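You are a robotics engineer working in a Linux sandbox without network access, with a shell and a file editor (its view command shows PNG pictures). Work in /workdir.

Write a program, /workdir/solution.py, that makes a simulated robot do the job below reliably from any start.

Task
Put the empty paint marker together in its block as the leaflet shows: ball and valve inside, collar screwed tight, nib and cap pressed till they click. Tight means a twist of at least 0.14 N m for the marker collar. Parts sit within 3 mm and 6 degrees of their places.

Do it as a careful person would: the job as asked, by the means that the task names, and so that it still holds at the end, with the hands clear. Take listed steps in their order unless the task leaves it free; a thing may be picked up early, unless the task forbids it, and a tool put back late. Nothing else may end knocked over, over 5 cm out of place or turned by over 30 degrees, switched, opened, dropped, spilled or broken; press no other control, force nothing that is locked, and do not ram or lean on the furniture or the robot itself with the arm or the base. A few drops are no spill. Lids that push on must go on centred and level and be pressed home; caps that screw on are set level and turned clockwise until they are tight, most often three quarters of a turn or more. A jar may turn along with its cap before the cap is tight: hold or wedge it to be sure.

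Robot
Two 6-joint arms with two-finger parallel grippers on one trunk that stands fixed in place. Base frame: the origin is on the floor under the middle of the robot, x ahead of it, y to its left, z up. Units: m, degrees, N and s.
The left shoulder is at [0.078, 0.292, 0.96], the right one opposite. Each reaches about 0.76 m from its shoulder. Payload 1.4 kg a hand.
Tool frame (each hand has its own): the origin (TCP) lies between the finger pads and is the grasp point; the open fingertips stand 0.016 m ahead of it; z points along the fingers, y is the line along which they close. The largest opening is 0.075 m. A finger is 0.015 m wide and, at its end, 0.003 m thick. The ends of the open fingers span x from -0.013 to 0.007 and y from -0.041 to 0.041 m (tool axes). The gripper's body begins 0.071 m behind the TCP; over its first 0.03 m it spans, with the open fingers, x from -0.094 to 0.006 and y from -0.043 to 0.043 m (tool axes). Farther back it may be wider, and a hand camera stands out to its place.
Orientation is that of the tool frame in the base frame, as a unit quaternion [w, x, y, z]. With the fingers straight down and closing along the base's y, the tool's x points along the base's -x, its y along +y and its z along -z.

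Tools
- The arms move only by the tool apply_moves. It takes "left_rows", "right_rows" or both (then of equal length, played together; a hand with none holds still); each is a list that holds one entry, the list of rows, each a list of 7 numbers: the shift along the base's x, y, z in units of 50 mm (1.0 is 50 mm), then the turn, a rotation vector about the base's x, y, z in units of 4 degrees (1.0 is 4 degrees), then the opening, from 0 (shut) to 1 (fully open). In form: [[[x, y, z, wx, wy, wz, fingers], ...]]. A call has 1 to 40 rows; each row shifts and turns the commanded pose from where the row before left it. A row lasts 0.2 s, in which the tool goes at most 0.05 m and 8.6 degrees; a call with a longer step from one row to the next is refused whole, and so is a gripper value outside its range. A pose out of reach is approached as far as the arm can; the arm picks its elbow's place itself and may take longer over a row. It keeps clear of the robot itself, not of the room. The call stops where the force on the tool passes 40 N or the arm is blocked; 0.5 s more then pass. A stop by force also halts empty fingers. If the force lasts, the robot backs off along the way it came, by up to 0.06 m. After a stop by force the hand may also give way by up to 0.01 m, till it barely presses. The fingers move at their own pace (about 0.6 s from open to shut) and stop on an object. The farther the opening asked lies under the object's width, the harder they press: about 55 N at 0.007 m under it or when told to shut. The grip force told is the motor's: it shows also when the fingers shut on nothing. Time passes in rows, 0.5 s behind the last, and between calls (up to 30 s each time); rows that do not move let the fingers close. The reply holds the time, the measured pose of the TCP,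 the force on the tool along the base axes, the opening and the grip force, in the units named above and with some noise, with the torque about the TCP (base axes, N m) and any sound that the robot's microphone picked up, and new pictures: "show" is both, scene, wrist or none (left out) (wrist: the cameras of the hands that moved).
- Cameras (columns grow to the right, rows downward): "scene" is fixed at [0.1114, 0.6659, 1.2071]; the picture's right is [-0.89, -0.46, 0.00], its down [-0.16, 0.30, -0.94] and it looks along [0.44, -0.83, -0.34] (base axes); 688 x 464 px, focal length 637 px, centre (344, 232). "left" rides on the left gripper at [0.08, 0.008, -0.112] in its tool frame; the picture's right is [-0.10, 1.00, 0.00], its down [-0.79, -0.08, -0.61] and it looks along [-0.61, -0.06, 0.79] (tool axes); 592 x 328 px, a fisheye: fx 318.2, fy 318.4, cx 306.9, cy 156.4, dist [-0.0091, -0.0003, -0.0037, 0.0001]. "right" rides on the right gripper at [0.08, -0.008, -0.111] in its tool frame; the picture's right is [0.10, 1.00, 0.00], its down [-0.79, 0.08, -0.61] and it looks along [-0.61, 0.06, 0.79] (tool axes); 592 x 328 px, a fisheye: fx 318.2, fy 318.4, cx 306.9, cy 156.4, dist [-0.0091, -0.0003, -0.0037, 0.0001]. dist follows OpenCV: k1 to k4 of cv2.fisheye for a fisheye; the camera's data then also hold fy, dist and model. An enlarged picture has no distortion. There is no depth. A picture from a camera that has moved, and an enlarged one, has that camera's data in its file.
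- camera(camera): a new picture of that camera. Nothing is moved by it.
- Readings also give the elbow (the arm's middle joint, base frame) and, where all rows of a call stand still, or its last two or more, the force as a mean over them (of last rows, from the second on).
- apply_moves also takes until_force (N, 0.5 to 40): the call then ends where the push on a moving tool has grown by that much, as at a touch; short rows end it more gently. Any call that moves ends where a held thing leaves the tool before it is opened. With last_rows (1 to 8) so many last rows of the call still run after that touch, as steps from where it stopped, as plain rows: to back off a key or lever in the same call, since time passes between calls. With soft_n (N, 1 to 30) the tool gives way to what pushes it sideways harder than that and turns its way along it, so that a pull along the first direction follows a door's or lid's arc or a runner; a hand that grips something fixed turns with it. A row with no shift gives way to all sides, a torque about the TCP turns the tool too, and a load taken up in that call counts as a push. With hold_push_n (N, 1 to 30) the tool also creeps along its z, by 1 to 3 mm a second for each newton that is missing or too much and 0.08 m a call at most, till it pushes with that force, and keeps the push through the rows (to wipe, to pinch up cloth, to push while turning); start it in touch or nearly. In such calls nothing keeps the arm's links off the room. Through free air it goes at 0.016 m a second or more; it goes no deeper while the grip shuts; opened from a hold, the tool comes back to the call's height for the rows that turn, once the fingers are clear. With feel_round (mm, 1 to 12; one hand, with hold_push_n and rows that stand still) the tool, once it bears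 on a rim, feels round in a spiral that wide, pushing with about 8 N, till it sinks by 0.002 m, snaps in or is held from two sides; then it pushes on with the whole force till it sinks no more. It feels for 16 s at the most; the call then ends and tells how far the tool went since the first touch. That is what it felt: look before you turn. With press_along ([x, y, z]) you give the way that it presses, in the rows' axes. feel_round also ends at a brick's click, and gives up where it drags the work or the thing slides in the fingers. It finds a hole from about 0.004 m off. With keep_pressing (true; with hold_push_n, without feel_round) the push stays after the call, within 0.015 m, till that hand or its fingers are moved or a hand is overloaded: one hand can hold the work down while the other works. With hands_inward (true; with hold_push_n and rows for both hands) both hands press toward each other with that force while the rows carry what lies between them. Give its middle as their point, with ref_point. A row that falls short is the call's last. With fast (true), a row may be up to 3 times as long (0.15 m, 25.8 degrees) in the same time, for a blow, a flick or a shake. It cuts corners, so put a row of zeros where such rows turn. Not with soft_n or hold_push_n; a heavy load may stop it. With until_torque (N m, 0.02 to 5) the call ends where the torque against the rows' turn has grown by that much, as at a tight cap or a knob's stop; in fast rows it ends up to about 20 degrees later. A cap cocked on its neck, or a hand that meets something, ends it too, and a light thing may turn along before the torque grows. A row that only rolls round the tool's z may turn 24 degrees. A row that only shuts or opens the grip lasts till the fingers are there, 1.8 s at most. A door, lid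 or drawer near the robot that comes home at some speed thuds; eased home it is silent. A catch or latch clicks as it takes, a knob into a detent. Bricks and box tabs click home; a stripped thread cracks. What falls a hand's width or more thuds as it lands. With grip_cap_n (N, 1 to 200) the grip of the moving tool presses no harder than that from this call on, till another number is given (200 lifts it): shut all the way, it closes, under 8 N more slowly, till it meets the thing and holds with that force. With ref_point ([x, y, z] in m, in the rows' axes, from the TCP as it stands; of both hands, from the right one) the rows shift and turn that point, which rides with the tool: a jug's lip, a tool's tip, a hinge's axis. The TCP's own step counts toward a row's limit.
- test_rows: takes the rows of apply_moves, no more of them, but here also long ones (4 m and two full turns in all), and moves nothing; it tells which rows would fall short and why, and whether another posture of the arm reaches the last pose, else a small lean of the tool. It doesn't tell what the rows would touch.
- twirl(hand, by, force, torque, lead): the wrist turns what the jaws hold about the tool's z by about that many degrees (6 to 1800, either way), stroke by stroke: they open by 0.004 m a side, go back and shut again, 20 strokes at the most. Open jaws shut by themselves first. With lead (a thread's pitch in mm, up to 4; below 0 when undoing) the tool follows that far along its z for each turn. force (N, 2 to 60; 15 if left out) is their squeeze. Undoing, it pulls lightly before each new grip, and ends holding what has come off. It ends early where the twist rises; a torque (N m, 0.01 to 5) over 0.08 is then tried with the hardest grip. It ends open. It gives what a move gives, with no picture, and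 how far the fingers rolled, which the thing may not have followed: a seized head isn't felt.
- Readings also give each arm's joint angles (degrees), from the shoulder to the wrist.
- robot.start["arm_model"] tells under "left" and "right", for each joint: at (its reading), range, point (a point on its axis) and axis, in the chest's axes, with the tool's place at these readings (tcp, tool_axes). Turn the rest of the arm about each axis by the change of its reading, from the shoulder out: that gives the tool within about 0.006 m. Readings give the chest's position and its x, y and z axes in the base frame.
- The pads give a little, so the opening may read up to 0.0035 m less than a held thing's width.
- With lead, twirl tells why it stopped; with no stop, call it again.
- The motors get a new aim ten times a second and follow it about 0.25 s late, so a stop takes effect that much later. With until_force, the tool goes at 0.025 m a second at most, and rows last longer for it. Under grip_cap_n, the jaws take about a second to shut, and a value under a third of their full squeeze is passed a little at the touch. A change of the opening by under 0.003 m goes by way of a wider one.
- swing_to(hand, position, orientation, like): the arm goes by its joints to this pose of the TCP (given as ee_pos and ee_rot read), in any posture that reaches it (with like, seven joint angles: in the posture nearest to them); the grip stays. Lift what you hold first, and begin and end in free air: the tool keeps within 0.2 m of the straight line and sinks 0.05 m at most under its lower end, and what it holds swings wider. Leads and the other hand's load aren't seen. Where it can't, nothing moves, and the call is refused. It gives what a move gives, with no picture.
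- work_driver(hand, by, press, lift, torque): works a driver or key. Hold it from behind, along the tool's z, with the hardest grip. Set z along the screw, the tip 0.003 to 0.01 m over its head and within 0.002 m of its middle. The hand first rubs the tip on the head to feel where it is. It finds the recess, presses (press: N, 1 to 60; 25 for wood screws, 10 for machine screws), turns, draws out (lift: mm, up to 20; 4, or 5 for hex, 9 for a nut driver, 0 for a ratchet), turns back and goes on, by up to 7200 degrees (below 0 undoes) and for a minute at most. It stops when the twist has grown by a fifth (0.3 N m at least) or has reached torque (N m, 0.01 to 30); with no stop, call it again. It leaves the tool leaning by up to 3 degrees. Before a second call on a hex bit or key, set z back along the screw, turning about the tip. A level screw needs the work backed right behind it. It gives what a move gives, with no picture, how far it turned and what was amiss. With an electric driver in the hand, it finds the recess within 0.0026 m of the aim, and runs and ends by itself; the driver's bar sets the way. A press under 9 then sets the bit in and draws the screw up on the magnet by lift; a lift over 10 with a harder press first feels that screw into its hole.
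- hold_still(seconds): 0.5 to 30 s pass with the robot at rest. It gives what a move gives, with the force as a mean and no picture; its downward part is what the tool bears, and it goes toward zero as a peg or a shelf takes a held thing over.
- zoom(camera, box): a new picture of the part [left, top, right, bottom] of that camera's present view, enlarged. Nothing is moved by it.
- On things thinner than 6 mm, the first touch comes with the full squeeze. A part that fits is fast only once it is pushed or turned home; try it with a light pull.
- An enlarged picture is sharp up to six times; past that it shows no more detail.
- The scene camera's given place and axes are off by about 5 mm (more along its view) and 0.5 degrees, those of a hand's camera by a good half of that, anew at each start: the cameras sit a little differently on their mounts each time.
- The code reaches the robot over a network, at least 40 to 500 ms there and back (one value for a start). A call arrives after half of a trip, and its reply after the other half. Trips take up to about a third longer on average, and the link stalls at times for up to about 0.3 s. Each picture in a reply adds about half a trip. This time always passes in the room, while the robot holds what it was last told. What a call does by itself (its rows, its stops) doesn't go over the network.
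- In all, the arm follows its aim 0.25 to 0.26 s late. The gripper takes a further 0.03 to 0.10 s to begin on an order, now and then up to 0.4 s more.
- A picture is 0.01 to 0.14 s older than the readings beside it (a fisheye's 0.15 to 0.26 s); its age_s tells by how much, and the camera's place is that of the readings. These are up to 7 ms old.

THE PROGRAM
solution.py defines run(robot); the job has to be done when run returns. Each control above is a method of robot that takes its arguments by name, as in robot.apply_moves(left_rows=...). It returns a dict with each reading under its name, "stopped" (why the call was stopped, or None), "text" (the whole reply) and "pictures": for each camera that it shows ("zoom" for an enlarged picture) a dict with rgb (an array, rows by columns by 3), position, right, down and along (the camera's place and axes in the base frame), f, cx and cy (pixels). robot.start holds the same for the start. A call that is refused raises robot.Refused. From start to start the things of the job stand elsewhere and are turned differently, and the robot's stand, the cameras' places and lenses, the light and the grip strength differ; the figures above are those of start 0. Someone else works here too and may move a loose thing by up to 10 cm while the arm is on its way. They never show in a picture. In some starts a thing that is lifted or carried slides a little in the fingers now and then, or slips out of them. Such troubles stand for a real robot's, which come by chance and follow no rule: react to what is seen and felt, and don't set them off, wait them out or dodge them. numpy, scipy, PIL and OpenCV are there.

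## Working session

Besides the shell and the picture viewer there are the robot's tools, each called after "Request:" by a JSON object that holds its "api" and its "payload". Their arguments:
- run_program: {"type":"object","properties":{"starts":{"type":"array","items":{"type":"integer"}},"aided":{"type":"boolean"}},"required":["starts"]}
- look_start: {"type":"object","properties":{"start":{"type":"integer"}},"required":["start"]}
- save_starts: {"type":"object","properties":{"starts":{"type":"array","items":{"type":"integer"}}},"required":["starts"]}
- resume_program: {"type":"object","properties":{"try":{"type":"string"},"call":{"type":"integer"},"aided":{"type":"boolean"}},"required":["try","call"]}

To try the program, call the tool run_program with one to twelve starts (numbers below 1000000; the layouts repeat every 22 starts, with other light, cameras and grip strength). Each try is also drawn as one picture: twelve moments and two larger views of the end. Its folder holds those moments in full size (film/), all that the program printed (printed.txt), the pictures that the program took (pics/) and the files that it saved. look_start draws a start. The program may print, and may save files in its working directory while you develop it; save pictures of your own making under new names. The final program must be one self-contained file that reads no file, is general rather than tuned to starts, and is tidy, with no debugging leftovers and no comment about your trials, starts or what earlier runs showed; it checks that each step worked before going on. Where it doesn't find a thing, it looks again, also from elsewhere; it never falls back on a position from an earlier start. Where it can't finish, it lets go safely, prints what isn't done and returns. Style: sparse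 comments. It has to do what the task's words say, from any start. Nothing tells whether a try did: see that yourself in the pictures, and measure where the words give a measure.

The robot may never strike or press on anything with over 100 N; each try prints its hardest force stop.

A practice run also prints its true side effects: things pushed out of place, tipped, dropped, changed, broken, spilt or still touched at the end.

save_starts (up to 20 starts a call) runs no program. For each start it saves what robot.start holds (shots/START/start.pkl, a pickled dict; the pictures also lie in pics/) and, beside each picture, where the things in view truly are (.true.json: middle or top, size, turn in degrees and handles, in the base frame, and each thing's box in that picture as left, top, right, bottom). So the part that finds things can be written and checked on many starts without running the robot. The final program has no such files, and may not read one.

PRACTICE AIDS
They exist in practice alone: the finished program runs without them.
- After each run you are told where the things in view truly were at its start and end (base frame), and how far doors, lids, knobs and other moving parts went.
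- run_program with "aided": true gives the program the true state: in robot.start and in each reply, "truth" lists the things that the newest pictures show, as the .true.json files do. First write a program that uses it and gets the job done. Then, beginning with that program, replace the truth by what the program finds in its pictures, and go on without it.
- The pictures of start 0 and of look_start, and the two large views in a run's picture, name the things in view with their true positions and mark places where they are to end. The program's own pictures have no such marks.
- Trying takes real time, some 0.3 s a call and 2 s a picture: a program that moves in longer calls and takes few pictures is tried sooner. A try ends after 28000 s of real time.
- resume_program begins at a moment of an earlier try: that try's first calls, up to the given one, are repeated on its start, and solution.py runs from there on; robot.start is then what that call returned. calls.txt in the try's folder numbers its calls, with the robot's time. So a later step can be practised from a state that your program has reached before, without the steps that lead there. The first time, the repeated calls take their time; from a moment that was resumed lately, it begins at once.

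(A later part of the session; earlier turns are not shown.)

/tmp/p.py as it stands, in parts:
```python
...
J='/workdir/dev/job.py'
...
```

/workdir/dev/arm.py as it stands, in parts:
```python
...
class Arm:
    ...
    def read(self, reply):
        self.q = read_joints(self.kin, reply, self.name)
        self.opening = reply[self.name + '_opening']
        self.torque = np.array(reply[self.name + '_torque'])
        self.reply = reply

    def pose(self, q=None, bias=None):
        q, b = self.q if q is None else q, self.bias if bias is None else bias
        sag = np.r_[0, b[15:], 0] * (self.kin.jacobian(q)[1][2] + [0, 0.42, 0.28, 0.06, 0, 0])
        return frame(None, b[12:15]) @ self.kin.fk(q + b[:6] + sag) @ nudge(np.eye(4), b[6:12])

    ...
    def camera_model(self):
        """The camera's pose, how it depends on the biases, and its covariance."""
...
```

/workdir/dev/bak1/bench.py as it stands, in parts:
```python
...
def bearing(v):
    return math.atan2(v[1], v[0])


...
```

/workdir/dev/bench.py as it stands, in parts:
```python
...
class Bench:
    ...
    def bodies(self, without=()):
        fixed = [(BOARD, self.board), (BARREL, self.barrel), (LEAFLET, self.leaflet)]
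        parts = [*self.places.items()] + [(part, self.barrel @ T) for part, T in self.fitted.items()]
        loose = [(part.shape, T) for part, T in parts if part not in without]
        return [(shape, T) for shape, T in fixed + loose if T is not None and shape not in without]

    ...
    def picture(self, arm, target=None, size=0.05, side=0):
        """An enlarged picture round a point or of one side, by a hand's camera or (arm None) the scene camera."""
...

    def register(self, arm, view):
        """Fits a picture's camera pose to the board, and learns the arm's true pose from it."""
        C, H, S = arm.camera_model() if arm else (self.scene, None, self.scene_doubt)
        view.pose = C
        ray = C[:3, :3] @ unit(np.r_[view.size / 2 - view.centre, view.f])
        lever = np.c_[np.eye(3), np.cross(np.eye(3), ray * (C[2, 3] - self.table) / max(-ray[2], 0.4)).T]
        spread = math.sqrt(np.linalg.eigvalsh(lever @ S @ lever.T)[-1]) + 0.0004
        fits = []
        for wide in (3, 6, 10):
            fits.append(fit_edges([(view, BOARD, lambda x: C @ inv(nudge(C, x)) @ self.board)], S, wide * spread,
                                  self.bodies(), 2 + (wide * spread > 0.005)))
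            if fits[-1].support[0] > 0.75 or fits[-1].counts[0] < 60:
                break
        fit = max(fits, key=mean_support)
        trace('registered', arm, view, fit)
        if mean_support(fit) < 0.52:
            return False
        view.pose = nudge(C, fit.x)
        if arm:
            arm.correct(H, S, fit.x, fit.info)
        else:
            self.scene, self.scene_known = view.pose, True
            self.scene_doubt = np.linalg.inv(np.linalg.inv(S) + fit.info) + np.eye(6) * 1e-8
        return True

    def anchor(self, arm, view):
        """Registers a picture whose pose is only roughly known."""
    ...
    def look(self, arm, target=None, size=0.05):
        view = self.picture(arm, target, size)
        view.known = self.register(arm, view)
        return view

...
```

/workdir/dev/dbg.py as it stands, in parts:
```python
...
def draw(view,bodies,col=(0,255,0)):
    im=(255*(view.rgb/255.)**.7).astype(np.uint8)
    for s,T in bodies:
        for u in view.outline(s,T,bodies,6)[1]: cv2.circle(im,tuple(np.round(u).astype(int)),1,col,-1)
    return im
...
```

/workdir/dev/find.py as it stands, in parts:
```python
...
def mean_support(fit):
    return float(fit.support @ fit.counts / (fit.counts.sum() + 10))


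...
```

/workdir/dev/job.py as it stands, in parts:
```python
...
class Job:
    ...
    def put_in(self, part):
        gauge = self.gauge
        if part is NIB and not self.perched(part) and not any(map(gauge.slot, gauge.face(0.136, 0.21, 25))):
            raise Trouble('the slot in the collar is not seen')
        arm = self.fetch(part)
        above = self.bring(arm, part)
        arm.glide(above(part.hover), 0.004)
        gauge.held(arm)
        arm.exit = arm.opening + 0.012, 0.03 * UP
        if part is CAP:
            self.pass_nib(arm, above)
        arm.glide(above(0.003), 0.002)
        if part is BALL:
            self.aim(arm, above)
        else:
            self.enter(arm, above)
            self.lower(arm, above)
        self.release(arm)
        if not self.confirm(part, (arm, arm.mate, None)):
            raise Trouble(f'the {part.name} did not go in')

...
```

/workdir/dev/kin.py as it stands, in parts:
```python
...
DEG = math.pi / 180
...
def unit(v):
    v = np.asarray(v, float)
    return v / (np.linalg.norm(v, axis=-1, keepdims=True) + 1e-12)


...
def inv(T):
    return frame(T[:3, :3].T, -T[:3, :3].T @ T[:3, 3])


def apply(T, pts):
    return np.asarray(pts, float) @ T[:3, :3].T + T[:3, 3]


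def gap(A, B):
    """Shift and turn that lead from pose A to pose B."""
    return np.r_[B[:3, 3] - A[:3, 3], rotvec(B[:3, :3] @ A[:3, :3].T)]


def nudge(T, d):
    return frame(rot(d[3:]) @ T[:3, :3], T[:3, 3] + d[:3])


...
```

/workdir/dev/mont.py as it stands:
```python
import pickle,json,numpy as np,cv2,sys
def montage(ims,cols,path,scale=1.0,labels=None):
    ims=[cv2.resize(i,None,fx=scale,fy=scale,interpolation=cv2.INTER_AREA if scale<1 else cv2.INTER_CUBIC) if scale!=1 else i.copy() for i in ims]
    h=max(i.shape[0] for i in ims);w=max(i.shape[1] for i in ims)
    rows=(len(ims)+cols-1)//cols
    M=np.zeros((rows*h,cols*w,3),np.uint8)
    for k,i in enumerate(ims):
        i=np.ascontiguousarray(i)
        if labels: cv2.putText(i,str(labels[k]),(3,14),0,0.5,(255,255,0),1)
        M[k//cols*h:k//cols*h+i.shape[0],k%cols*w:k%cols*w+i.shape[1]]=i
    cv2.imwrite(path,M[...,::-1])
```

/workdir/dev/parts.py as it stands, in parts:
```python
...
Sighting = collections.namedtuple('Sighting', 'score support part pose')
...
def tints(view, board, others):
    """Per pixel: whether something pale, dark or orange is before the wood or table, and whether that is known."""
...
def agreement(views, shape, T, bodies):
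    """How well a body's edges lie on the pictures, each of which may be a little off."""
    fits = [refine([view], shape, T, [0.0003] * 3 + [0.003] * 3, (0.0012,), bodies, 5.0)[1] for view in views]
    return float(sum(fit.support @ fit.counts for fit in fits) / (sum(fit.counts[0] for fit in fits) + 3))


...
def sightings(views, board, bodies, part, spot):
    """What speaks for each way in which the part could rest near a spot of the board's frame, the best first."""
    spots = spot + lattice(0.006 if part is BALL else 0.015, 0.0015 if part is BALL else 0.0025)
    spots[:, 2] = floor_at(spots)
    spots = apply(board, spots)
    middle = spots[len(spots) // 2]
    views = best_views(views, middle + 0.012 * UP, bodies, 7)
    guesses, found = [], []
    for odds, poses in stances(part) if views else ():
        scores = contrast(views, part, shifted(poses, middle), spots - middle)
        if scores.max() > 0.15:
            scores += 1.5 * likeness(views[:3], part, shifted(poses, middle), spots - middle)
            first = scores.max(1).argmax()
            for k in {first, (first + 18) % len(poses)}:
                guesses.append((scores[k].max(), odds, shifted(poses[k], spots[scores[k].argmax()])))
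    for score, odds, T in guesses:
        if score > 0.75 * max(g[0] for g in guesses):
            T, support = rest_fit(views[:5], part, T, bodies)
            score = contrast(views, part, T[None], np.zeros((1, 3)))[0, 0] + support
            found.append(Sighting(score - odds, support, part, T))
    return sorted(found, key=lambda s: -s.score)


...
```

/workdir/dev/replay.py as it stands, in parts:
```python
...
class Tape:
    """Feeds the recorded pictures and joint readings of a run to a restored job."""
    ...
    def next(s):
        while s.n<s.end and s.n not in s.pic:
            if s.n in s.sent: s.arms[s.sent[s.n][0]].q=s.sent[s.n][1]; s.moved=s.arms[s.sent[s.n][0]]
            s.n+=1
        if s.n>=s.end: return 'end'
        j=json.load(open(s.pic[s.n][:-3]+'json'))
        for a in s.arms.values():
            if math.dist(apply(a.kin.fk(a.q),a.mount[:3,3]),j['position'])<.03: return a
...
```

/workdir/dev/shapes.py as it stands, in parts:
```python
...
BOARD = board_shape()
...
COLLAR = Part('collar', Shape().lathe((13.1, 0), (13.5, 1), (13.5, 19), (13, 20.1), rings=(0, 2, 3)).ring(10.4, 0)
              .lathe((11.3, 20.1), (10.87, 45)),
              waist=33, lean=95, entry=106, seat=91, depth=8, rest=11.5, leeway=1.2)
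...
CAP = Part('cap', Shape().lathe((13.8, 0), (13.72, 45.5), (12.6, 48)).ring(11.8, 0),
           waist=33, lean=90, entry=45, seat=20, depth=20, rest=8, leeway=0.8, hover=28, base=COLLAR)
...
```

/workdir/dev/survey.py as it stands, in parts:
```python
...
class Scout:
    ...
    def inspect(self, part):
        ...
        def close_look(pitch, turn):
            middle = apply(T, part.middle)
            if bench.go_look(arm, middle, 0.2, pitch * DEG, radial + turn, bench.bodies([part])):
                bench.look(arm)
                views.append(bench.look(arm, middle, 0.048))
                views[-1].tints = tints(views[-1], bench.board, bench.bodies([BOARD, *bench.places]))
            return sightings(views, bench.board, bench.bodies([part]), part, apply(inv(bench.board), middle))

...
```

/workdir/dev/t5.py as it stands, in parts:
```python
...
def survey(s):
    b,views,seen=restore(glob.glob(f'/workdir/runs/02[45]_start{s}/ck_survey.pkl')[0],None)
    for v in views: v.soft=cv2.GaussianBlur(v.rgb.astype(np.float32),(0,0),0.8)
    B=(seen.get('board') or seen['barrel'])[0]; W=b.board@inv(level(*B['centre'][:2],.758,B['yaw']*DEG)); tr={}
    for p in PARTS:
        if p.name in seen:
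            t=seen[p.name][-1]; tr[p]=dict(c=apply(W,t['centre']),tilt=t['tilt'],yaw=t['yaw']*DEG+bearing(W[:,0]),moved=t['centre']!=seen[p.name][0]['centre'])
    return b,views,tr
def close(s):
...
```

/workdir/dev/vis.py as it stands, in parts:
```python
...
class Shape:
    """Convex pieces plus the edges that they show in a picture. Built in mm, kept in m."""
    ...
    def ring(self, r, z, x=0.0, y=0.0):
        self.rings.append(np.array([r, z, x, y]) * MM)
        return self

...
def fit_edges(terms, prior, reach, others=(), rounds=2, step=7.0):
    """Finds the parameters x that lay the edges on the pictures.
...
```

```bash
cd /workdir && cat dev/arm.py; cat dev/build.sh; cat dev/e15.py; cat dev/sum.sh
```

```text
# ---------------------------------------------------------------- one arm

class Trouble(Exception):
    """A step did not work out."""


def camera_pose(picture):
    u, _, vt = np.linalg.svd(np.array([picture['right'], picture['down'], picture['along']]).T)
    return frame(u @ vt, picture['position'])


@functools.lru_cache(maxsize=None)
def hand_spheres(opening, eye):
    """Spheres (x, y, z, r) that cover the hand; its opening and its camera's y are in mm."""
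    z, heel, thick = np.array(FINGER, float)[::-1].T
    rows = []
    for h in (16, 12, 8, 3, -3, -9, -17, -26, -36, -44, -51, -66):
        back, t = np.interp(h, z, heel), np.interp(h, z, thick)
        for x in np.linspace(6, back, int((6 - back) / (4 if h > 0 else 9)) + 1):
            rows += [(x, side * (opening / 2 + y), h, 0) for side in (-1, 1) for y in (0, t)]
    rows += [(x, y, -78, 12) for x in (-84, -64, -44, -24, -4) for y in (-34, -12, 12, 34)]
    rows += [(x, y, -62, 7) for x in range(-90, 1, 15) for y in (-36, 36)]
    rows += [(-44, 0, h, 33) for h in (-105, -130, -155, -180)] + [(-82, y, -100, 16) for y in (-8, 8)]
    return np.array(rows + [(x, eye * x / 80, -122, 10) for x in range(-5, 70, 14)] + [(87, eye, -122, 17)]) * MM


class Arm:
    """Moves one arm past its joints' friction and keeps a model of where its hand truly is."""

    UNITS, GRAIN = np.repeat([[50 * MM, 4 * DEG], [0.1 * MM, 0.01 * DEG]], 3, 1)
    # Per joint: the dead band either way, N m per radian, and the scatter of where it stops.
    PLAY = np.array([[0.38, 1.2, 0.8, 0.95, 0.7, 0.65], [0.38, 1.55, 1.3, 1.0, 0.7, 0.7]]) * DEG
    STIFFNESS = np.array([80.0, 80.0, 80.0, 10.0, 10.0, 10.0])
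    SCATTER = np.array([0.07, 0.12, 0.14, 0.09, 0.06, 0.06]) * DEG
    # The spread of the unknowns: joint offsets, the tool's shift and turn, the stand's shift, sag.
    BIAS = np.r_[np.array([1.5, 1.0, 1.0, 2.5, 2.0, 2.5]) * DEG, [0.0012] * 3, [0.3 * DEG] * 3, [0.012] * 3,
                 0.02, 0.02, 0.05, 0.05]

    def __init__(self, robot, name):
        start = robot.start
        self.robot, self.name = robot, name
        self.kin = Kinematics(start['arm_model'][name], np.round(start['chest position'], 3))
        self.eye = 8 if name == 'left' else -8
        self.heard, self.shunned, self.in_step = '', [], True
        self.read(start)
        self.command, self.aim = self.kin.fk(self.q), self.q
        self.jaw = self.opening
        self.play, self.kick = self.PLAY.copy(), np.tile([2.4, 1.6, 1.5, 1.5, 1.6, 1.65], (2, 1))
        self.mount = inv(self.command) @ camera_pose(start['pictures'][name])
        self.bias, self.doubt = np.zeros(len(self.BIAS)), np.diag(self.BIAS ** 2)
        self.checked_at = self.q
        self.load = self.exit = self.mate = None

    def read(self, reply):
        self.q = read_joints(self.kin, reply, self.name)
        self.opening = reply[self.name + '_opening']
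        self.torque = np.array(reply[self.name + '_torque'])
        self.reply = reply

    def pose(self, q=None, bias=None):
        q, b = self.q if q is None else q, self.bias if bias is None else bias
        sag = np.r_[0, b[15:], 0] * (self.kin.jacobian(q)[1][2] + [0, 0.42, 0.28, 0.06, 0, 0])
        return frame(None, b[12:15]) @ self.kin.fk(q + b[:6] + sag) @ nudge(np.eye(4), b[6:12])

    def rough_joints(self, T):
        b = self.bias
        return self.kin.rough_ik(frame(None, -b[12:15]) @ T @ inv(nudge(np.eye(4), b[6:12]))) - b[:6]

    def reach(self, T, margin):
        """Rough joint readings for a true pose, or None if it is out of reach."""
        q = self.rough_joints(T)
        return q if self.slack(q) > margin else None

    def joints(self, T):
        goal = T
        for _ in range(4):
            goal = nudge(goal, gap(self.pose(self.rough_joints(goal)), T))
        return np.clip(self.rough_joints(goal), self.kin.low + DEG, self.kin.high - DEG)

    def slack(self, q):
        """How far a posture is from the joints' ends, a straight elbow, a folded wrist and the robot itself."""
        kin = self.kin
        slack = min((q - kin.low).min(), (kin.high - q).min(), (q[2] + kin.bend - 8 * DEG) / 3,
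                    (math.pi / 2 - abs(q[4] - math.pi / 2)) / 3)
        return min(slack, self.body_room(q) * DEG / 0.002) if slack > 0 and q[2] > 95 * DEG else slack

    def body_room(self, q):
        """How far the hand is from the space that the robot keeps free round its upper arm and its shelf."""
        T, _, (_, shoulder, elbow, *_) = self.kin.chain(q)
        hand, bone, shelf = hand_spheres(42, self.eye), elbow - shoulder, STAND.pieces[0]
        at = apply(T, hand[:, :3])
        nearest = shoulder + np.clip((at - shoulder) @ bone / (bone @ bone), 0, 1)[:, None] * bone
        return min(np.linalg.norm(at - nearest, axis=1).min() - 0.075,
                   (np.linalg.norm(at - np.clip(at, shelf.min(0), shelf.max(0)), axis=1) - hand[:, 3]).min() - 0.011)

    def spheres(self, q, opening, load=None, pose=None):
        T, _, p = self.kin.chain(q + self.bias[:6])
        wrist = apply(T, self.kin.wrist)
        links = np.vstack([np.linspace(p[1], p[2], 5)[1:], np.linspace(p[2], p[3], 6)[1:],
                           wrist + 0.06 * unit(p[4] - wrist)]) + self.bias[12:15]
        T = frame(None, self.bias[12:15]) @ T @ nudge(np.eye(4), self.bias[6:12]) if pose is None else pose
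        hand = hand_spheres(round(opening / MM), self.eye)
        if load:
            hand = np.vstack([hand, np.pad(apply(load[1], load[0].shape.points[::2]), ((0, 0), (0, 1)))])
        return np.vstack([np.c_[links, np.full(len(links), 0.047)], np.c_[apply(T, hand[:, :3]), hand[:, 3]]])

    def camera_model(self):
        """The camera's pose, how it depends on the biases, and its covariance."""
        C = self.pose() @ self.mount
        H = np.stack([gap(C, self.pose(None, self.bias + d) @ self.mount) / 1e-4
                      for d in np.eye(len(self.bias)) * 1e-4], 1)
        drift = min(np.linalg.norm(self.q - self.checked_at), 0.7)
        self.doubt[:6, :6] += np.eye(6) * drift * (0.06 * DEG) ** 2
        self.checked_at = self.q
        J = H[:, :6]
        return C, H, H @ self.doubt @ H.T + J @ J.T * (0.04 * DEG) ** 2 + np.diag([1e-8] * 6)

    def correct(self, H, S, shift, info):
        gain = self.doubt @ H.T @ np.linalg.inv(S)
        self.bias = self.bias + gain @ shift
        self.doubt = self.doubt - gain @ (S - np.linalg.inv(np.linalg.inv(S) + info)) @ gain.T

    def send(self, aims, **options):
        """Plays joint aims, one to a row."""
        rows = []
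        for q in aims:
            T = self.kin.fk(np.clip(q, self.kin.low + 0.3 * DEG, self.kin.high - 0.3 * DEG))
            d = gap(self.command, T)
            n = int(max(np.linalg.norm(d[:3]) / 0.045, np.linalg.norm(d[3:]) / (8 * DEG))) + 1
            step = np.round(d / n / self.GRAIN) * self.GRAIN
            rows += [[*(step / self.UNITS).tolist(), float(np.clip(self.jaw / FULL, 0, 1))]] * n
            self.command = nudge(self.command, n * step)
        self.aim = aims[-1]
        for i in range(0, len(rows), 40):
            reply = self.robot.apply_moves(**{self.name + '_rows': [rows[i:i + 40]]}, **options)
            self.read(reply)
            self.mate.read(reply)
            self.heard += str(reply.get('heard', ''))
            trace('sent', self, reply)
            if reply['stopped'] or 'out of reach' in reply['text']:
                self.shunned.append(aims[-1])
                for arm in (self, self.mate):
                    arm.command, arm.aim, arm.in_step = arm.kin.fk(arm.q), arm.q, False
                    arm.resync()
                raise Trouble(f'the {self.name} arm fell short: {reply["stopped"] or "out of reach"}')

    def resync(self):
        """Rows count from the commanded pose, which a stop resets. This gives it a known value again."""
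        x, y, z, w = Rotation.from_matrix(self.command[:3, :3]).as_quat().tolist()
        with contextlib.suppress(self.robot.Refused):
            self.read(self.robot.swing_to(hand=self.name, position=self.command[:3, 3].tolist(),
                                          orientation=[w, x, y, z], like=self.reply[self.name + '_joint angles']))
            self.in_step = not self.reply['stopped']

    def lead(self, way):
        """How far each joint's aim has to run ahead of it to move it that way, or to leave it at rest."""
        ahead, behind = self.play
        return (ahead - behind + np.sign(way) * (ahead + behind)) / 2

    def follow(self, path, rest=True, free=True):
        """Runs along joint waypoints, leading each joint by its dead band, which is learnt from moves in free air."""
        start, aims, way = self.q, [], np.zeros(6)
        for before, q in zip([start] + path, path):
            way = np.where(np.abs(q - before) > 0.02 * DEG, np.sign(q - before), way)
            aims.append(q + self.lead(way))
        self.send(aims + aims[-1:] * 2 + [path[-1] + self.lead(0)] * rest)
        if not self.in_step:
            self.resync()
        elif rest and free:
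            short = np.clip((path[-1] - self.q) * way, -0.6 * DEG, 0.6 * DEG)
            for j in np.flatnonzero((path[-1] - start) * way > 0.5 * DEG):
                self.play[int(way[j] < 0), j] += 0.35 * short[j]
            self.play = np.clip(self.play, 0.4 * self.PLAY, 1.6 * self.PLAY)

    def effort(self, q, point):
        """The offsets of the joints' aims that press down on a point with one newton."""
        J = self.kin.jacobian(q + self.bias[:6])[1]
        return J.T @ np.r_[-UP, np.cross(UP, point - self.pose(q)[:3, 3])] / self.STIFFNESS

    def tap(self, dq):
        """Shifts joints by less than their dead band, with one short pulse."""
        start, rest, side = self.q, self.lead(0), (np.int8(dq < 0), np.arange(6))
        self.send([start + rest + (self.lead(dq) - rest) * self.kick[side] + 1.3 * dq, start + rest])
        share = np.clip((self.q - start) / (dq + 1e-9), 0, 2.5)
        self.kick[side] = np.clip(self.kick[side] + (dq != 0) * 0.13 * (1 - share), 0.9, 3.0)

    def glide(self, T, pace=0.008, **manner):
        """Moves straight to a true pose, at that many metres a row."""
        start = self.pose()
        d = gap(start, T)
        n = int(max(np.linalg.norm(d[:3]) / pace, np.linalg.norm(d[3:]) / (pace * 8))) + 1
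        self.sweep([nudge(start, d * t) for t in np.linspace(0, 1, n + 1)[1:]], **manner)

    def sweep(self, poses, **manner):
        self.follow([self.joints(T) for T in poses], **manner)

    def nod(self, rise, aside=0.0):
        """Raises the hand by the shoulder alone, so that it strays little, and swings it aside by the base joint."""
        J = self.kin.jacobian(self.q)[1]
        swings = np.linspace(0, aside, int(abs(aside) / 0.0015) + 2)[1:] / np.linalg.norm(J[:2, 0])
        self.follow([self.q + np.r_[swing, rise / J[2, 1], np.zeros(4)] for swing in swings], free=rise > 0)

    def settle(self, T, point, across, height, done=lambda: False):
        """Brings a point of the hand to its place, each time with as few joints as will do."""
        weight = 1 / np.array([across, across, height] + [1.5 * DEG] * 3)
        tip, lowest = frame(None, point), 0.003
        if self.reach(T, 0.0) is None:
            raise Trouble(f'the {self.name} arm cannot reach its goal')
        for attempt in range(24):
            now = self.pose()
            error = gap(now @ tip, T @ tip)
            # A hand that never gets lower rests on something.
            lowest = np.clip(-error[2], 0, lowest)
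            error[2] += lowest * (attempt > 4)
            error *= weight
            size = max(np.linalg.norm(error[:2]), abs(error[2]), np.linalg.norm(error[3:]))
            if size < max(1, attempt / 8) or done():
                trace('settled', self, attempt, error / weight)
                return
            J = self.kin.jacobian(self.q + self.bias[:6])[1]
            J[:3] += np.cross(J[3:].T, now[:3, :3] @ tip[:3, 3]).T
            J *= weight[:, None]
            options = []
            for used in itertools.product((0.0, 1.0), repeat=6):
                A = J * used
                dq = np.linalg.solve(A.T @ A + np.eye(6) / (5 * DEG) ** 2, A.T @ error)
                cost = ((A @ dq - error) ** 2).sum() + ((A * self.SCATTER) ** 2).sum() + dq @ dq / (5 * DEG) ** 2
                options.append((cost, used, dq))
            dq = min(options[1:])[2]
            if np.abs(dq).max() < 0.7 * DEG and abs(dq[0]) < 0.15 * DEG:
                self.tap(dq)
            else:
                self.follow([self.q + dq])
        trace('settled', self, attempt, error / weight)
        self.shunned.append(self.q)
        self.in_step = False
        raise Trouble(f'the {self.name} hand does not get to its place')

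    def grip(self, opening, force=None):
        self.jaw = opening
        self.send([self.aim] * 2, **({} if force is None else {'grip_cap_n': force}))

    def relax(self, opening):
        """Takes the strain out of the joints, then opens the fingers."""
        self.send([self.q + self.lead(0)])
        self.grip(opening, 200)

    def withdraw(self):
        """Lets go and leaves a tight spot by the way that was noted on going in."""
        self.load = None
        if self.exit:
            opening, shift = self.exit
            self.relax(opening)
            self.glide(shifted(self.pose(), shift), 0.006)
            self.exit = None
#!/bin/bash
cd /workdir; cat dev/{kin,vis,shapes,find,parts,arm,bench,survey,plan,job,dbg,$1}.py > solution.py
import glob
RESUME=None
def run(robot):
    robot=Counter(robot); first=0
    if RESUME: J=restore(glob.glob('/workdir/runs/%s/ck_%s.pkl'%RESUME)[0],robot); first=int(RESUME[1][0])
    else: J=Job(robot)
    count=collections.Counter()
    def hook(name):
        f=getattr(Job,name)
        def g(self,*a):
            key=f'{i}{name[:3]}'; count[key]+=1
            checkpoint(key+str(count[key]),robot,self); return f(self,*a)
        setattr(Job,name,g)
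    for n in ('install','screw','press'): hook(n)
    try:
        for i,part in list(enumerate(PARTS))[first:]:
            if RESUME and i==first and RESUME[1][1:4]!='ins' and J.attempt(J.screw if i==2 else functools.partial(J.press,part)): continue
            say('####',part.name,'cpu',int(time.process_time()))
            if not J.persist(functools.partial(J.install,part)): say('FAILED',part.name); print('FAILED',part.name); break
        else: say('DONE',J.persist(J.recover))
    except Exception:
        import traceback; say('CRASH',traceback.format_exc()); print('CRASH')
    pickle.dump(SENT,open('sent.pkl','wb'))
#!/bin/bash
cd /workdir; date; for d in $(ls -d runs/$1_* | sort -t t -k3 -n); do echo "== ${d#runs/} $(grep -E '^REPLY' $d/log.txt | grep -v "\]'\]$" | sed -E "s/REPLY ([0-9]+)\.[0-9] /\1/; s/heard: //; s/'//g" | cut -c1-120 | xargs -d'\n') $(grep -E '^(FAILED|DONE)' $d/log.txt)"; grep -A1 -E "^TROUBLE" $d/log.txt | grep ^TROUBLE | sed "s/'attempt', 'install', 'g', //; s/'//g" | uniq -c | cut -c5-170; grep -A30 CRASH $d/log.txt | tail -8; done
```

```bash
cd /workdir && grep -n -A14 "#### collar" runs/044_start1005/log.txt | cut -c1-200 | head -30; grep -h -i "^regis\|^REG" runs/049_*/log.txt | head -5; sed -n 1,80p dev/dbg.py
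```

```text
61:#### collar cpu 64
62-CHECKPOINT 2ins1 192
63-track [-0.15 -0.14  0.    0.   -0.   -0.4 ] (0.8730157539965279, 0.6860462476467354)
64-review cap 0.6497049846030255
65-review nib 0.8095941479890354
66-review collar 0.7602319182030424
67-reg right [0.48] [173.] [ 0.85 -0.09  0.72 -5.06 -1.26  1.78]
68-inspect collar 3 [array([ 0.85,  0.53, -0.08]), array([0.61, 0.35, 0.08])]
69-detected [('nib', np.float64(1.72), array([461.65,   5.48, 754.32]), 1), ('cap', np.float64(1.59), array([ 519.58, -296.46,  750.92]), 0), ('collar', np.float64(0.96), array([455.09, -83.28, 750.02
70-barrel 0.7186765883415891
71-reg right [0.51] [173.] [ 0.58  0.43  0.84 -2.94 -5.36  4.07]
72-inspect collar 3 [array([ 0.7 ,  0.36, -0.19])]
73-reg left [0.9] [160.] [-0.36  0.59 -1.63  5.7   2.9  -1.09]
74-reg left [0.88] [211.] [ 0.67  0.08  1.54 -0.39 -4.86 -1.04]
75-detected [('cap', np.float64(1.77), array([ 519.21, -296.58,  750.98]), 0), ('nib', np.float64(1.75), array([462.51,   6.1 , 754.31]), 1), ('collar', np.float64(0.66), array([455.24, -83.27, 749.85
reg None [0.86] [213.] [ 5.32 -8.36  4.81  0.92 -8.68 11.01]
reg left [0.92] [229.] [-1.69  2.94  0.28 -8.36 -5.25  2.54]
reg left [0.9] [157.] [ 1.78  0.85 -2.14  9.2   4.64 -0.21]
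reg right [0.83] [213.] [-1.68 -0.99 -0.26 -1.77  2.4  -0.07]
reg right [0.88] [195.] [0.63 3.17 0.86 2.12 0.77 1.77]

import pickle,time
np.set_printoptions(precision=2,suppress=True,linewidth=200)
LOG=open('log.txt','w')
def say(*a): print(*a,file=LOG,flush=True)
def trace(kind,*a):
    if kind=='sent' and (x:=[l for l in a[1]['text'].split('\n') if not l.startswith(('left_','right_','chest','clock','stops so far','left joints','right joints','head pan'))]): say('REPLY',a[1]['clock'],x)
    if kind=='registered': say('reg',a[0] and a[0].name,a[2].support,a[2].counts,a[2].x*1000)
    if kind=='settled' and a[1]>5: say('settled',a[1],a[2]*1000)
N=[0]; SENT=[]
def draw(view,bodies,col=(0,255,0)):
    im=(255*(view.rgb/255.)**.7).astype(np.uint8)
    for s,T in bodies:
        for u in view.outline(s,T,bodies,6)[1]: cv2.circle(im,tuple(np.round(u).astype(int)),1,col,-1)
    return im
_trace=trace
def trace(kind,*a):
    if kind=='registered' and a[2].support[0]>.6 and np.abs(a[2].x[:3]).max()<.0015: return
    _trace(kind,*a)
    if kind=='sent': SENT.append((a[0].name,a[0].q,a[0].aim,a[0].torque,a[0].kin.jacobian(a[0].q)[1]))
    if kind=='note': say(*a)
    if kind=='trouble':
        import traceback; say('TROUBLE',a[0],[f.name for f in traceback.extract_tb(a[0].__traceback__)])
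    if kind=='fitted':
        tag,views,shape,T0,T,fit=a; N[0]+=1
        say('fit',N[0],tag,gap(T0,T)*[1e3,1e3,1e3,57,57,57],fit.support,fit.counts)
        cv2.imwrite(f'f{N[0]:03d}_{tag}.jpg',np.hstack([cv2.resize(draw(v,[(shape,T)]),(592,592))[::-1,::-1,::-1] for v in views]))
def from_truth(b,robot):
    TR={t['name']:t for t in robot.start['truth']}; B=TR['marker filling board']
    W=b.board@inv(level(*B['centre'][:2],.758,B['yaw']*DEG))
    for p in PARTS:
        t=[t for n,t in TR.items() if n.endswith(p.name)][0]
        b.places[p]=W@level(*t['centre'][:2],t['foot_top_z'][0],t['yaw']*DEG)
class Counter:
    def __init__(s,r,n=0): s.r=r; s.n=n; s.start=r.start; s.Refused=r.Refused; s.seen={}
    def __getattr__(s,k):
        def f(**kw):
            s.n+=1; out=getattr(s.r,k)(**kw); s.last=out
            if 'truth' in out: s.truth={t['name'].split()[-1]:t for t in out['truth']}; [s.seen.setdefault(k,[]).append(t) for k,t in s.truth.items()]
            return out
        return f
def _named(robot): return dict(robot=robot,**{k:v for k,v in globals().items() if isinstance(v,(Part,Shape,type)) and k[0].isupper() and getattr(v,'__module__',__name__)==__name__})
def checkpoint(name,robot,obj):
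    ids={id(v):k for k,v in _named(robot).items()}
    class P(pickle.Pickler):
        def persistent_id(s,o): return ids.get(id(o))
    with open(f'ck_{name}.pkl','wb') as f: P(f).dump((robot.n,obj))
    say('CHECKPOINT',name,robot.n)
def restore(path,robot):
    names=_named(robot)
    class U(pickle.Unpickler):
        def persistent_load(s,k): return names[k]
    n,obj=U(open(path,'rb')).load()
    if robot: robot.n=n
    b=obj.bench if hasattr(obj,'bench') else obj[0] if isinstance(obj,tuple) else obj
    for a in b.arms: a.__dict__.update({'eye':8 if a.name=='left' else -8,'in_step':True,'shunned':[],**a.__dict__})
    return obj
def true(robot,*names):
    robot.zoom(camera='scene',box=[0,0,688,464])
    return {n:[robot.truth[n][k] for k in ('centre','yaw','tilt')] for n in names if n in robot.truth}
```

```bash
cd /workdir && cat dev/dv.py; cat > dev/t27.py <<'E'
exec(open('/workdir/dev/t5.py').read()); exec(open('/workdir/dev/replay.py').read())
G=Bench.register.__globals__
def tr(kind,*a):
    if kind=='registered': print('reg',a[0] and a[0].name,a[2].support,a[2].counts,a[2].x*1000)
G['trace']=tr
t=Tape('044_start1005','2ins1'); J=t.job; b=J.bench; t.n=199; views=[]; wide=[]; part=COLLAR
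mid=apply(b.places[part],part.middle)
for k in range(3):
    e=t.next(); e.opening=0.
    print('q',e.q/DEG)
    wide.append(b.look(e))
    C=e.pose()@e.mount
    if not wide[-1].known:
        print('anchor',b.anchor(e,wide[-1]),gap(C,e.pose()@e.mount)*1000)
    views.append(b.look(e,mid,.048)); views[-1].tints=tints(views[-1],b.board,b.bodies([BOARD,*b.places]))
f=sightings(views,b.board,b.bodies([part]),part,apply(inv(b.board),mid))
print([(s.score,s.support) for s in f],[agreement([v],part.shape,f[0].pose,b.bodies()) for v in views])
E
python dev/t27.py; grep -h "^reg" runs/04[2349]_*/log.txt | sed 's/\[/ /g; s/\]/ /g' | awk '$3<0.6 && $4>100' | sort -k3 -n | head -60
```

```text
import sys,glob,pickle,json,time,os
sys.path.insert(0,'/workdir/dev')
from mont import montage
def load(*names):
    src=''.join(open(f'/workdir/dev/{n}.py').read() for n in names)
    open('/tmp/lib_%d.py'%len(names),'w').write(src)
    exec(compile(src,'/tmp/lib_%d.py'%len(names),'exec'),globals())
    np.set_printoptions(precision=2,suppress=True,linewidth=200)
    return globals()
def campose(p): 
    u,_,vt=np.linalg.svd(np.array([p['right'],p['down'],p['along']]).T)
    return frame(u@vt,p['position'])
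def loadpic(path):
    p=json.load(open(path[:-4]+'.json')); p['rgb']=cv2.imread(path)[...,::-1].copy(); return p
def draw(view,bodies,step=5.0,k=1,gamma=1,col=(0,255,0)):
    im=np.ascontiguousarray(view.rgb.copy())
    if gamma!=1: im=(255*(im/255.)**gamma).astype(np.uint8)
    if k!=1: im=cv2.resize(im,None,fx=k,fy=k,interpolation=cv2.INTER_CUBIC)
    for s,T in bodies:
        for u in view.outline(s,T,bodies,step)[1]:
            u=np.round((u+.5)*k-.5).astype(int); im[u[1],u[0]]=col
    return im
def mkview(d):
    sc=[]
    for sd,T,g in d['screens']:
        s=Shape(); s.__dict__.update(sd); sc.append((s,T,g))
    v=View(d,d['pose'],sc); v.tag=d['tag']; v.d=d
    return v
q [25.03 61.69 38.59 78.7  84.88 27.01]
reg right [0.51] [156.] [ 0.78 -0.14  0.51 -4.25 -2.62  1.55]
reg right [0.89] [152.] [ 0.02  0.27 -0.   -0.76  0.25 -0.08]
anchor True [-4.67 -1.33 -3.96 -5.55 -4.03 -5.5 ]
reg right [0.93] [17.] [ 0.05 -0.01  0.03  0.14 -0.32 -0.49]
q [ 23.07  21.63 108.93  25.24  74.01 -32.31]
reg right [0.88] [120.] [ 4.39  1.82  2.38 -0.58  6.62  3.87]
reg right [0.96] [15.] [ 0.03 -0.01 -0.01  0.26 -0.15 -0.22]
q [ 39.59  17.68 119.6   11.22 108.61  36.41]
reg right [0.87] [219.] [ 1.61 -0.71  0.35 -6.61  9.15  2.38]
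reg right [0.68] [49.] [-0.28 -0.16 -0.22 -1.6  -1.72  1.3 ]
[(np.float64(1.1131260516330976), 0.719940450994708)] [0.6584745933707247, 0.7013179655996475, 0.790126469782335]
reg None  0.41   125.    2.34  0.63 -1.01 -0.55 -0.14 -0.57 
reg left  0.42   232.    1.48 -0.47  1.44 -0.5  -6.76 -0.47 
reg right  0.47   258.   -0.1   0.58  0.25 -8.82 17.1  -0.65 
reg left  0.48   143.   -0.29 -0.01  0.03 -0.07 -0.06 -1.58 
reg left  0.48   144.   -0.    0.46 -0.29 -1.12 -2.61 -2.49 
reg right  0.48   173.    0.85 -0.09  0.72 -5.06 -1.26  1.78 
reg right  0.49   245.    0.1  -0.02 -0.02  1.   -0.19  2.78 
reg left  0.5   161.    0.54  0.42 -0.41 -1.21 -1.52 -1.26 
reg left  0.51   142.   -0.39  0.22 -0.04 -0.9  -2.74 -2.62 
reg right  0.51   173.    0.58  0.43  0.84 -2.94 -5.36  4.07 
reg left  0.52   173.    0.28  0.18 -0.07 -1.57 -0.55 -2.05 
reg right  0.53   170.    0.28 -0.08  1.14 -2.42 -6.5  -0.65 
reg left  0.55   248.    -2.72   2.71  -2.97   3.61 -12.77 -16.41 
reg left  0.58   181.   -0.24 -0.37  0.03  0.06 -1.32  3.02 
reg left  0.58   218.   -0.53 -0.28  0.47  0.1   0.7  -2.58 
reg left  0.59   125.    0.28  0.01 -0.33 -2.08 -1.19  0.49 
reg left  0.59   130.    0.39  0.04 -0.22 -2.63 -1.13  1.32 
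reg left  0.59   221.   -0.4   0.32  0.49 -1.87 -0.8  -1.22 
```

```bash
cd /workdir && sed -n '/^def fit_edges/,$p' dev/vis.py; cat > dev/t27.py <<'E'
exec(open('/workdir/dev/t5.py').read()); exec(open('/workdir/dev/replay.py').read())
t=Tape('044_start1005','2ins1'); J=t.job; b=J.bench; t.n=199
e=t.next(); e.opening=0.
view=b.picture(e); C,H,S=e.camera_model(); view.pose=C
ray = C[:3, :3] @ unit(np.r_[view.size / 2 - view.centre, view.f])
lever = np.c_[np.eye(3), np.cross(np.eye(3), ray * (C[2, 3] - b.table) / max(-ray[2], 0.4)).T]
spread = math.sqrt(np.linalg.eigvalsh(lever @ S @ lever.T)[-1]) + 0.0004
print(spread*1000,np.sqrt(np.diag(S))*1000, np.sqrt(np.linalg.eigvalsh(S))*1000)
for wide in (3,6,10,15):
  for k in (1,(wide/3)**2):
    f=fit_edges([(view, BOARD, lambda x: C @ inv(nudge(C, x)) @ b.board)], S*k, wide * spread,b.bodies(), 2 + (wide * spread > 0.005))
    print(wide,k,f.support,f.counts,f.x*1000)
E
python dev/t27.py
```

```text
def fit_edges(terms, prior, reach, others=(), rounds=2, step=7.0):
    """Finds the parameters x that lay the edges on the pictures.

    terms: (view, shape, place), where place(x) is the body's pose; prior: spread of each parameter
    or their covariance; reach: how far (m) the edges may lie from where they are expected.
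    """
    prior = np.asarray(prior, float)
    stiff = np.linalg.inv(prior) if prior.ndim == 2 else np.diag(prior ** -2.0)
    x, info = np.zeros(len(stiff)), np.zeros_like(stiff)
    support, counts = np.zeros(len(terms)), np.zeros(len(terms))
    for turn in range(rounds):
        rows = []
        for i, (view, shape, place) in enumerate(terms):
            T = place(x)
            mates = [(s, p(x)) for v, s, p in terms if v is view]
            points, uv, normals, ids = view.outline(shape, T, list(others) + mates, step)
            counts[i] = len(points)
            if len(points):
                span = int(np.clip(reach * view.scale(T[:3, 3]) / 3 ** turn, 3, 60))
                J = np.stack([((view.project(apply(place(x + d), points)) - uv) * normals).sum(1) / 1e-5
                              for d in np.eye(len(x)) * 1e-5], 1)
                share = np.minimum(1.0, (8 / np.bincount(ids)[ids]) ** 0.5)
                rows.append((J, *view.steps(uv, normals, span), np.full(len(uv), span), share, np.full(len(uv), i)))
        if not rows:
            break
        J, offset, strength, span, share, term = map(np.concatenate, zip(*rows))
        dx = np.zeros(len(x))
        for k in np.r_[np.linspace(1, 0, 14), 0, 0]:
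            sigma = (0.8 * (span / 1.6) ** k)[:, None]
            like = strength * np.exp(-0.5 * ((offset - (J @ dx)[:, None]) / sigma) ** 2)
            w = like / (like.sum(1, keepdims=True) + 0.15) * share[:, None] / sigma ** 2
            info = J.T @ (J * w.sum(1)[:, None])
            dx = np.linalg.solve(info + stiff, J.T @ (w * offset).sum(1) - stiff @ x)
        x = x + dx
        near = (np.sqrt(strength) * np.exp(-0.5 * ((offset - (J @ dx)[:, None]) / 1.3) ** 2)).max(1)
        support = np.bincount(term, near, len(terms)) / np.maximum(counts, 1)
    return Fit(x, info, support, counts)
1.6115539835909911 [0.56 0.56 0.76 2.14 2.96 1.75] [0.51 0.53 0.78 1.62 1.84 3.24]
3 1 [0.51] [155.] [ 0.79 -0.08  0.57 -4.41 -2.45  1.68]
3 1.0 [0.51] [155.] [ 0.79 -0.08  0.57 -4.41 -2.45  1.68]
6 1 [0.51] [156.] [ 0.78 -0.14  0.53 -4.24 -2.6   1.53]
6 4.0 [0.52] [155.] [ 0.76  0.22  0.49 -6.03 -3.08  2.73]
10 1 [0.51] [156.] [ 0.78 -0.14  0.51 -4.25 -2.62  1.55]
10 11.111111111111112 [0.5] [151.] [  4.07  -2.34  -0.37   3.21  16.89 -18.21]
15 1 [0.51] [156.] [ 0.77 -0.14  0.49 -4.33 -2.68  1.64]
15 25.0 [0.48] [156.] [  0.9   -0.67   3.93   9.34  18.03 -22.54]
```

```bash
cd /workdir && cat dev/ed.py && cp dev/{bench,survey,parts}.py /tmp/ && python - <<'E'
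def sub(f,a,b):
    s=open(f).read(); assert s.count(a)==1,(f,a,s.count(a)); open(f,'w').write(s.replace(a,b))
sub('dev/bench.py','def register(self, arm, view):','def register(self, arm, view, least=0.52):')
sub('dev/bench.py','if mean_support(fit) < 0.52:','if mean_support(fit) < least:')
sub('dev/survey.py','''                bench.look(arm)
                views.append(bench.look(arm, middle, 0.048))''','''                wide = bench.picture(arm)
                if not bench.register(arm, wide, 0.6):
                    bench.anchor(arm, wide)
                views.append(bench.look(arm, middle, 0.048))''')
sub('dev/parts.py','''            found.append(Sighting(score - odds, support, part, T))''','''            if part is CAP:
                # Its ends look alike, but a mouth that faces the cameras shows plainly and has to win clearly.
                odds += 0.2 * max(0.0, np.mean([unit(middle - view.pose[:3, 3])[:2] @ T[:2, 2] for view in views]))
            found.append(Sighting(score - odds, support, part, T))''')
E
cat > dev/t28.py <<'E'
exec(open('/workdir/dev/t5.py').read())
for d in sorted(glob.glob('/workdir/runs/026_start*')):
    s=int(d.split('start')[1])
    try: b,out,tr=close(s)
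    except Exception as e: print(s,'skip',repr(e)[:60]); continue
    k=[k for k in out if getattr(k,'name',k)=='cap']
    if not k or CAP not in tr or tr[CAP]['tilt']<45: continue
    f=sightings(out[k[0]],b.board,b.bodies([CAP]),CAP,apply(inv(b.board),tr[CAP]['c']))
    print(s,len(out[k[0]]),round(tr[CAP]['yaw']/DEG),[(round(x.score,2),round(bearing(x.pose[:3,2])/DEG)) for x in f])
E
python dev/t28.py; python dev/final.py
```

```text
def sub(p,*pairs):
    s=open(p).read()
    for a,b in pairs:
        assert s.count(a)==1,(p,a,s.count(a))
        s=s.replace(a,b)
    open(p,'w').write(s)
def between(p,a,b,new):
    s=open(p).read(); assert s.count(a)==1,(a,s.count(a)); i=s.index(a); j=s.index(b,i+1) if b else len(s)
    open(p,'w').write(s[:i]+new+s[j:])
21 3 139 [(np.float64(1.83), -131), (np.float64(1.4), 48)]
27 3 -138 [(np.float64(1.69), -47), (np.float64(1.63), 134)]
31 3 40 [(np.float64(1.68), 130), (np.float64(1.67), -51)]
33 3 91 [(np.float64(1.83), -179), (np.float64(1.5), 1)]
37 3 -173 [(np.float64(1.69), -83), (np.float64(1.58), 98)]
38 3 -11 [(np.float64(1.84), -101), (np.float64(1.4), 81)]
2204 lines; 0 over 120; longest 120
```

```bash
cd /workdir && rm -f dev/m1.png; cat > dev/t28.py <<'E'
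exec(open('/workdir/dev/t5.py').read())
from mont import montage
ims=[]
for s in (21,27,31,33,37,38):
    b,out,tr=close(s)
    k=[k for k in out if getattr(k,'name',k)=='cap']; V=out[k[0]]
    f=sightings(V,b.board,b.bodies([CAP]),CAP,apply(inv(b.board),tr[CAP]['c']))
    print(s,len(V),round(tr[CAP]['yaw']/DEG),[(round(float(x.score),2),round(x.support,2),round(bearing(x.pose[:3,2])/DEG),np.array([unit(x.pose[:3,3]-v.pose[:3,3])[:2]@x.pose[:2,2] for v in V])) for x in f])
    if s in(27,31,37): ims+=[draw(v,[(CAP.shape,f[0].pose)]) for v in V]
montage([cv2.resize(np.ascontiguousarray(i[::-1,::-1]),(330,330),interpolation=cv2.INTER_AREA) for i in ims],3,'/workdir/dev/m1.png',1,['']*9)
E
python dev/t28.py
```

```text
21 3 139 [(1.83, 0.86, -131, array([-0.38, -0.83, -0.86])), (1.4, 0.55, 48, array([0.2 , 0.74, 0.78]))]
27 3 -138 [(1.69, 0.78, -47, array([ 0.31, -0.27,  0.53])), (1.63, 0.67, 134, array([-0.45,  0.06, -0.66]))]
31 3 40 [(1.68, 0.79, 130, array([-0.22,  0.37,  0.77])), (1.67, 0.71, -51, array([-0.02, -0.53, -0.84]))]
33 3 91 [(1.83, 0.87, -179, array([-0.23, -0.82, -0.83])), (1.5, 0.64, 1, array([0.03, 0.72, 0.74]))]
37 3 -173 [(1.69, 0.78, -83, array([ 0.18, -0.36,  0.77])), (1.58, 0.62, 98, array([-0.36,  0.17, -0.84]))]
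38 3 -11 [(1.84, 0.88, -101, array([-0.02, -0.61, -0.84])), (1.4, 0.52, 81, array([-0.18,  0.45,  0.77]))]
```

View /workdir/dev/m1.png

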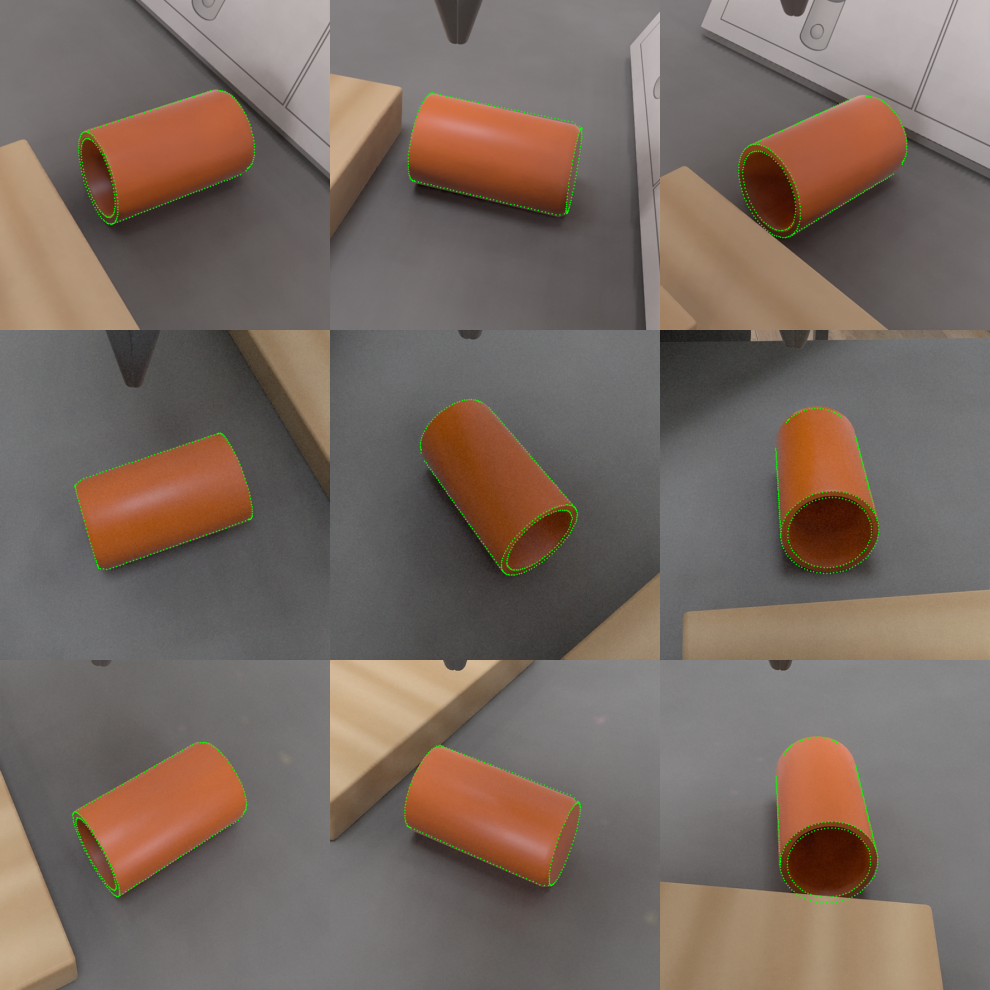

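```bash
cd /workdir && cp /tmp/parts.py dev/parts.py && cat > dev/t28.py <<'E'
exec(open('/workdir/dev/t5.py').read())
M=Shape().ring(11.8,0)
for s in (21,27,31,33,37,38):
    b,out,tr=close(s)
    k=[k for k in out if getattr(k,'name',k)=='cap']; V=out[k[0]]
    for n in (2,3):
        f=sightings(V[:n],b.board,b.bodies([CAP]),CAP,apply(inv(b.board),tr[CAP]['c']))
        print(s,n,[(round(float(x.score),2),round(x.support,2),round(bearing(x.pose[:3,2])/DEG),round(agreement(V[:n],M,x.pose,b.bodies([CAP])+[(CAP.shape,x.pose)]),2)) for x in f])
E
python dev/t28.py; sed -n '/def outline/,/def steps/p' dev/vis.py
```

```text
21 2 [(1.81, 0.86, -132, 0.0), (1.5, 0.55, 48, 0.44)]
21 3 [(1.83, 0.86, -131, 0.0), (1.52, 0.55, 48, 0.39)]
27 2 [(1.75, 0.81, -47, 0.69), (1.6, 0.66, 137, 0.67)]
27 3 [(1.74, 0.78, -47, 0.61), (1.63, 0.67, 134, 0.78)]
31 2 [(1.77, 0.82, 130, 0.72), (1.65, 0.7, -51, 0.0)]
31 3 [(1.76, 0.79, 130, 0.69), (1.67, 0.71, -51, 0.67)]
33 2 [(1.81, 0.86, -179, 0.0), (1.63, 0.67, 1, 0.56)]
33 3 [(1.83, 0.87, -179, 0.0), (1.61, 0.64, 1, 0.5)]
37 2 [(1.76, 0.82, -83, 0.79), (1.55, 0.61, 98, 0.61)]
37 3 [(1.74, 0.78, -83, 0.64), (1.58, 0.62, 98, 0.56)]
38 2 [(1.84, 0.89, -101, 0.89), (1.54, 0.59, 81, 0.47)]
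38 3 [(1.84, 0.88, -101, 0.87), (1.48, 0.52, 81, 0.41)]
    def outline(self, shape, T, others=(), step=7.0):
        """Visible edge points of a body (in its own frame), their pixels, normals and edge numbers."""
        points, tangents, ids = shape.contour(apply(inv(T), self.pose[:3, 3]), step / self.scale(T[:3, 3]))
        keep = self.sees(apply(T, points), [(shape, T)] + [b for b in others if b[0] is not shape])
        points, tangents = points[keep], tangents[keep]
        uv = self.project(apply(T, points))
        along = unit(self.project(apply(T, points + 1e-4 * tangents)) - uv)
        return points, uv, along[:, ::-1] * [1, -1], ids[keep]

    def steps(self, uv, normals, reach):
```

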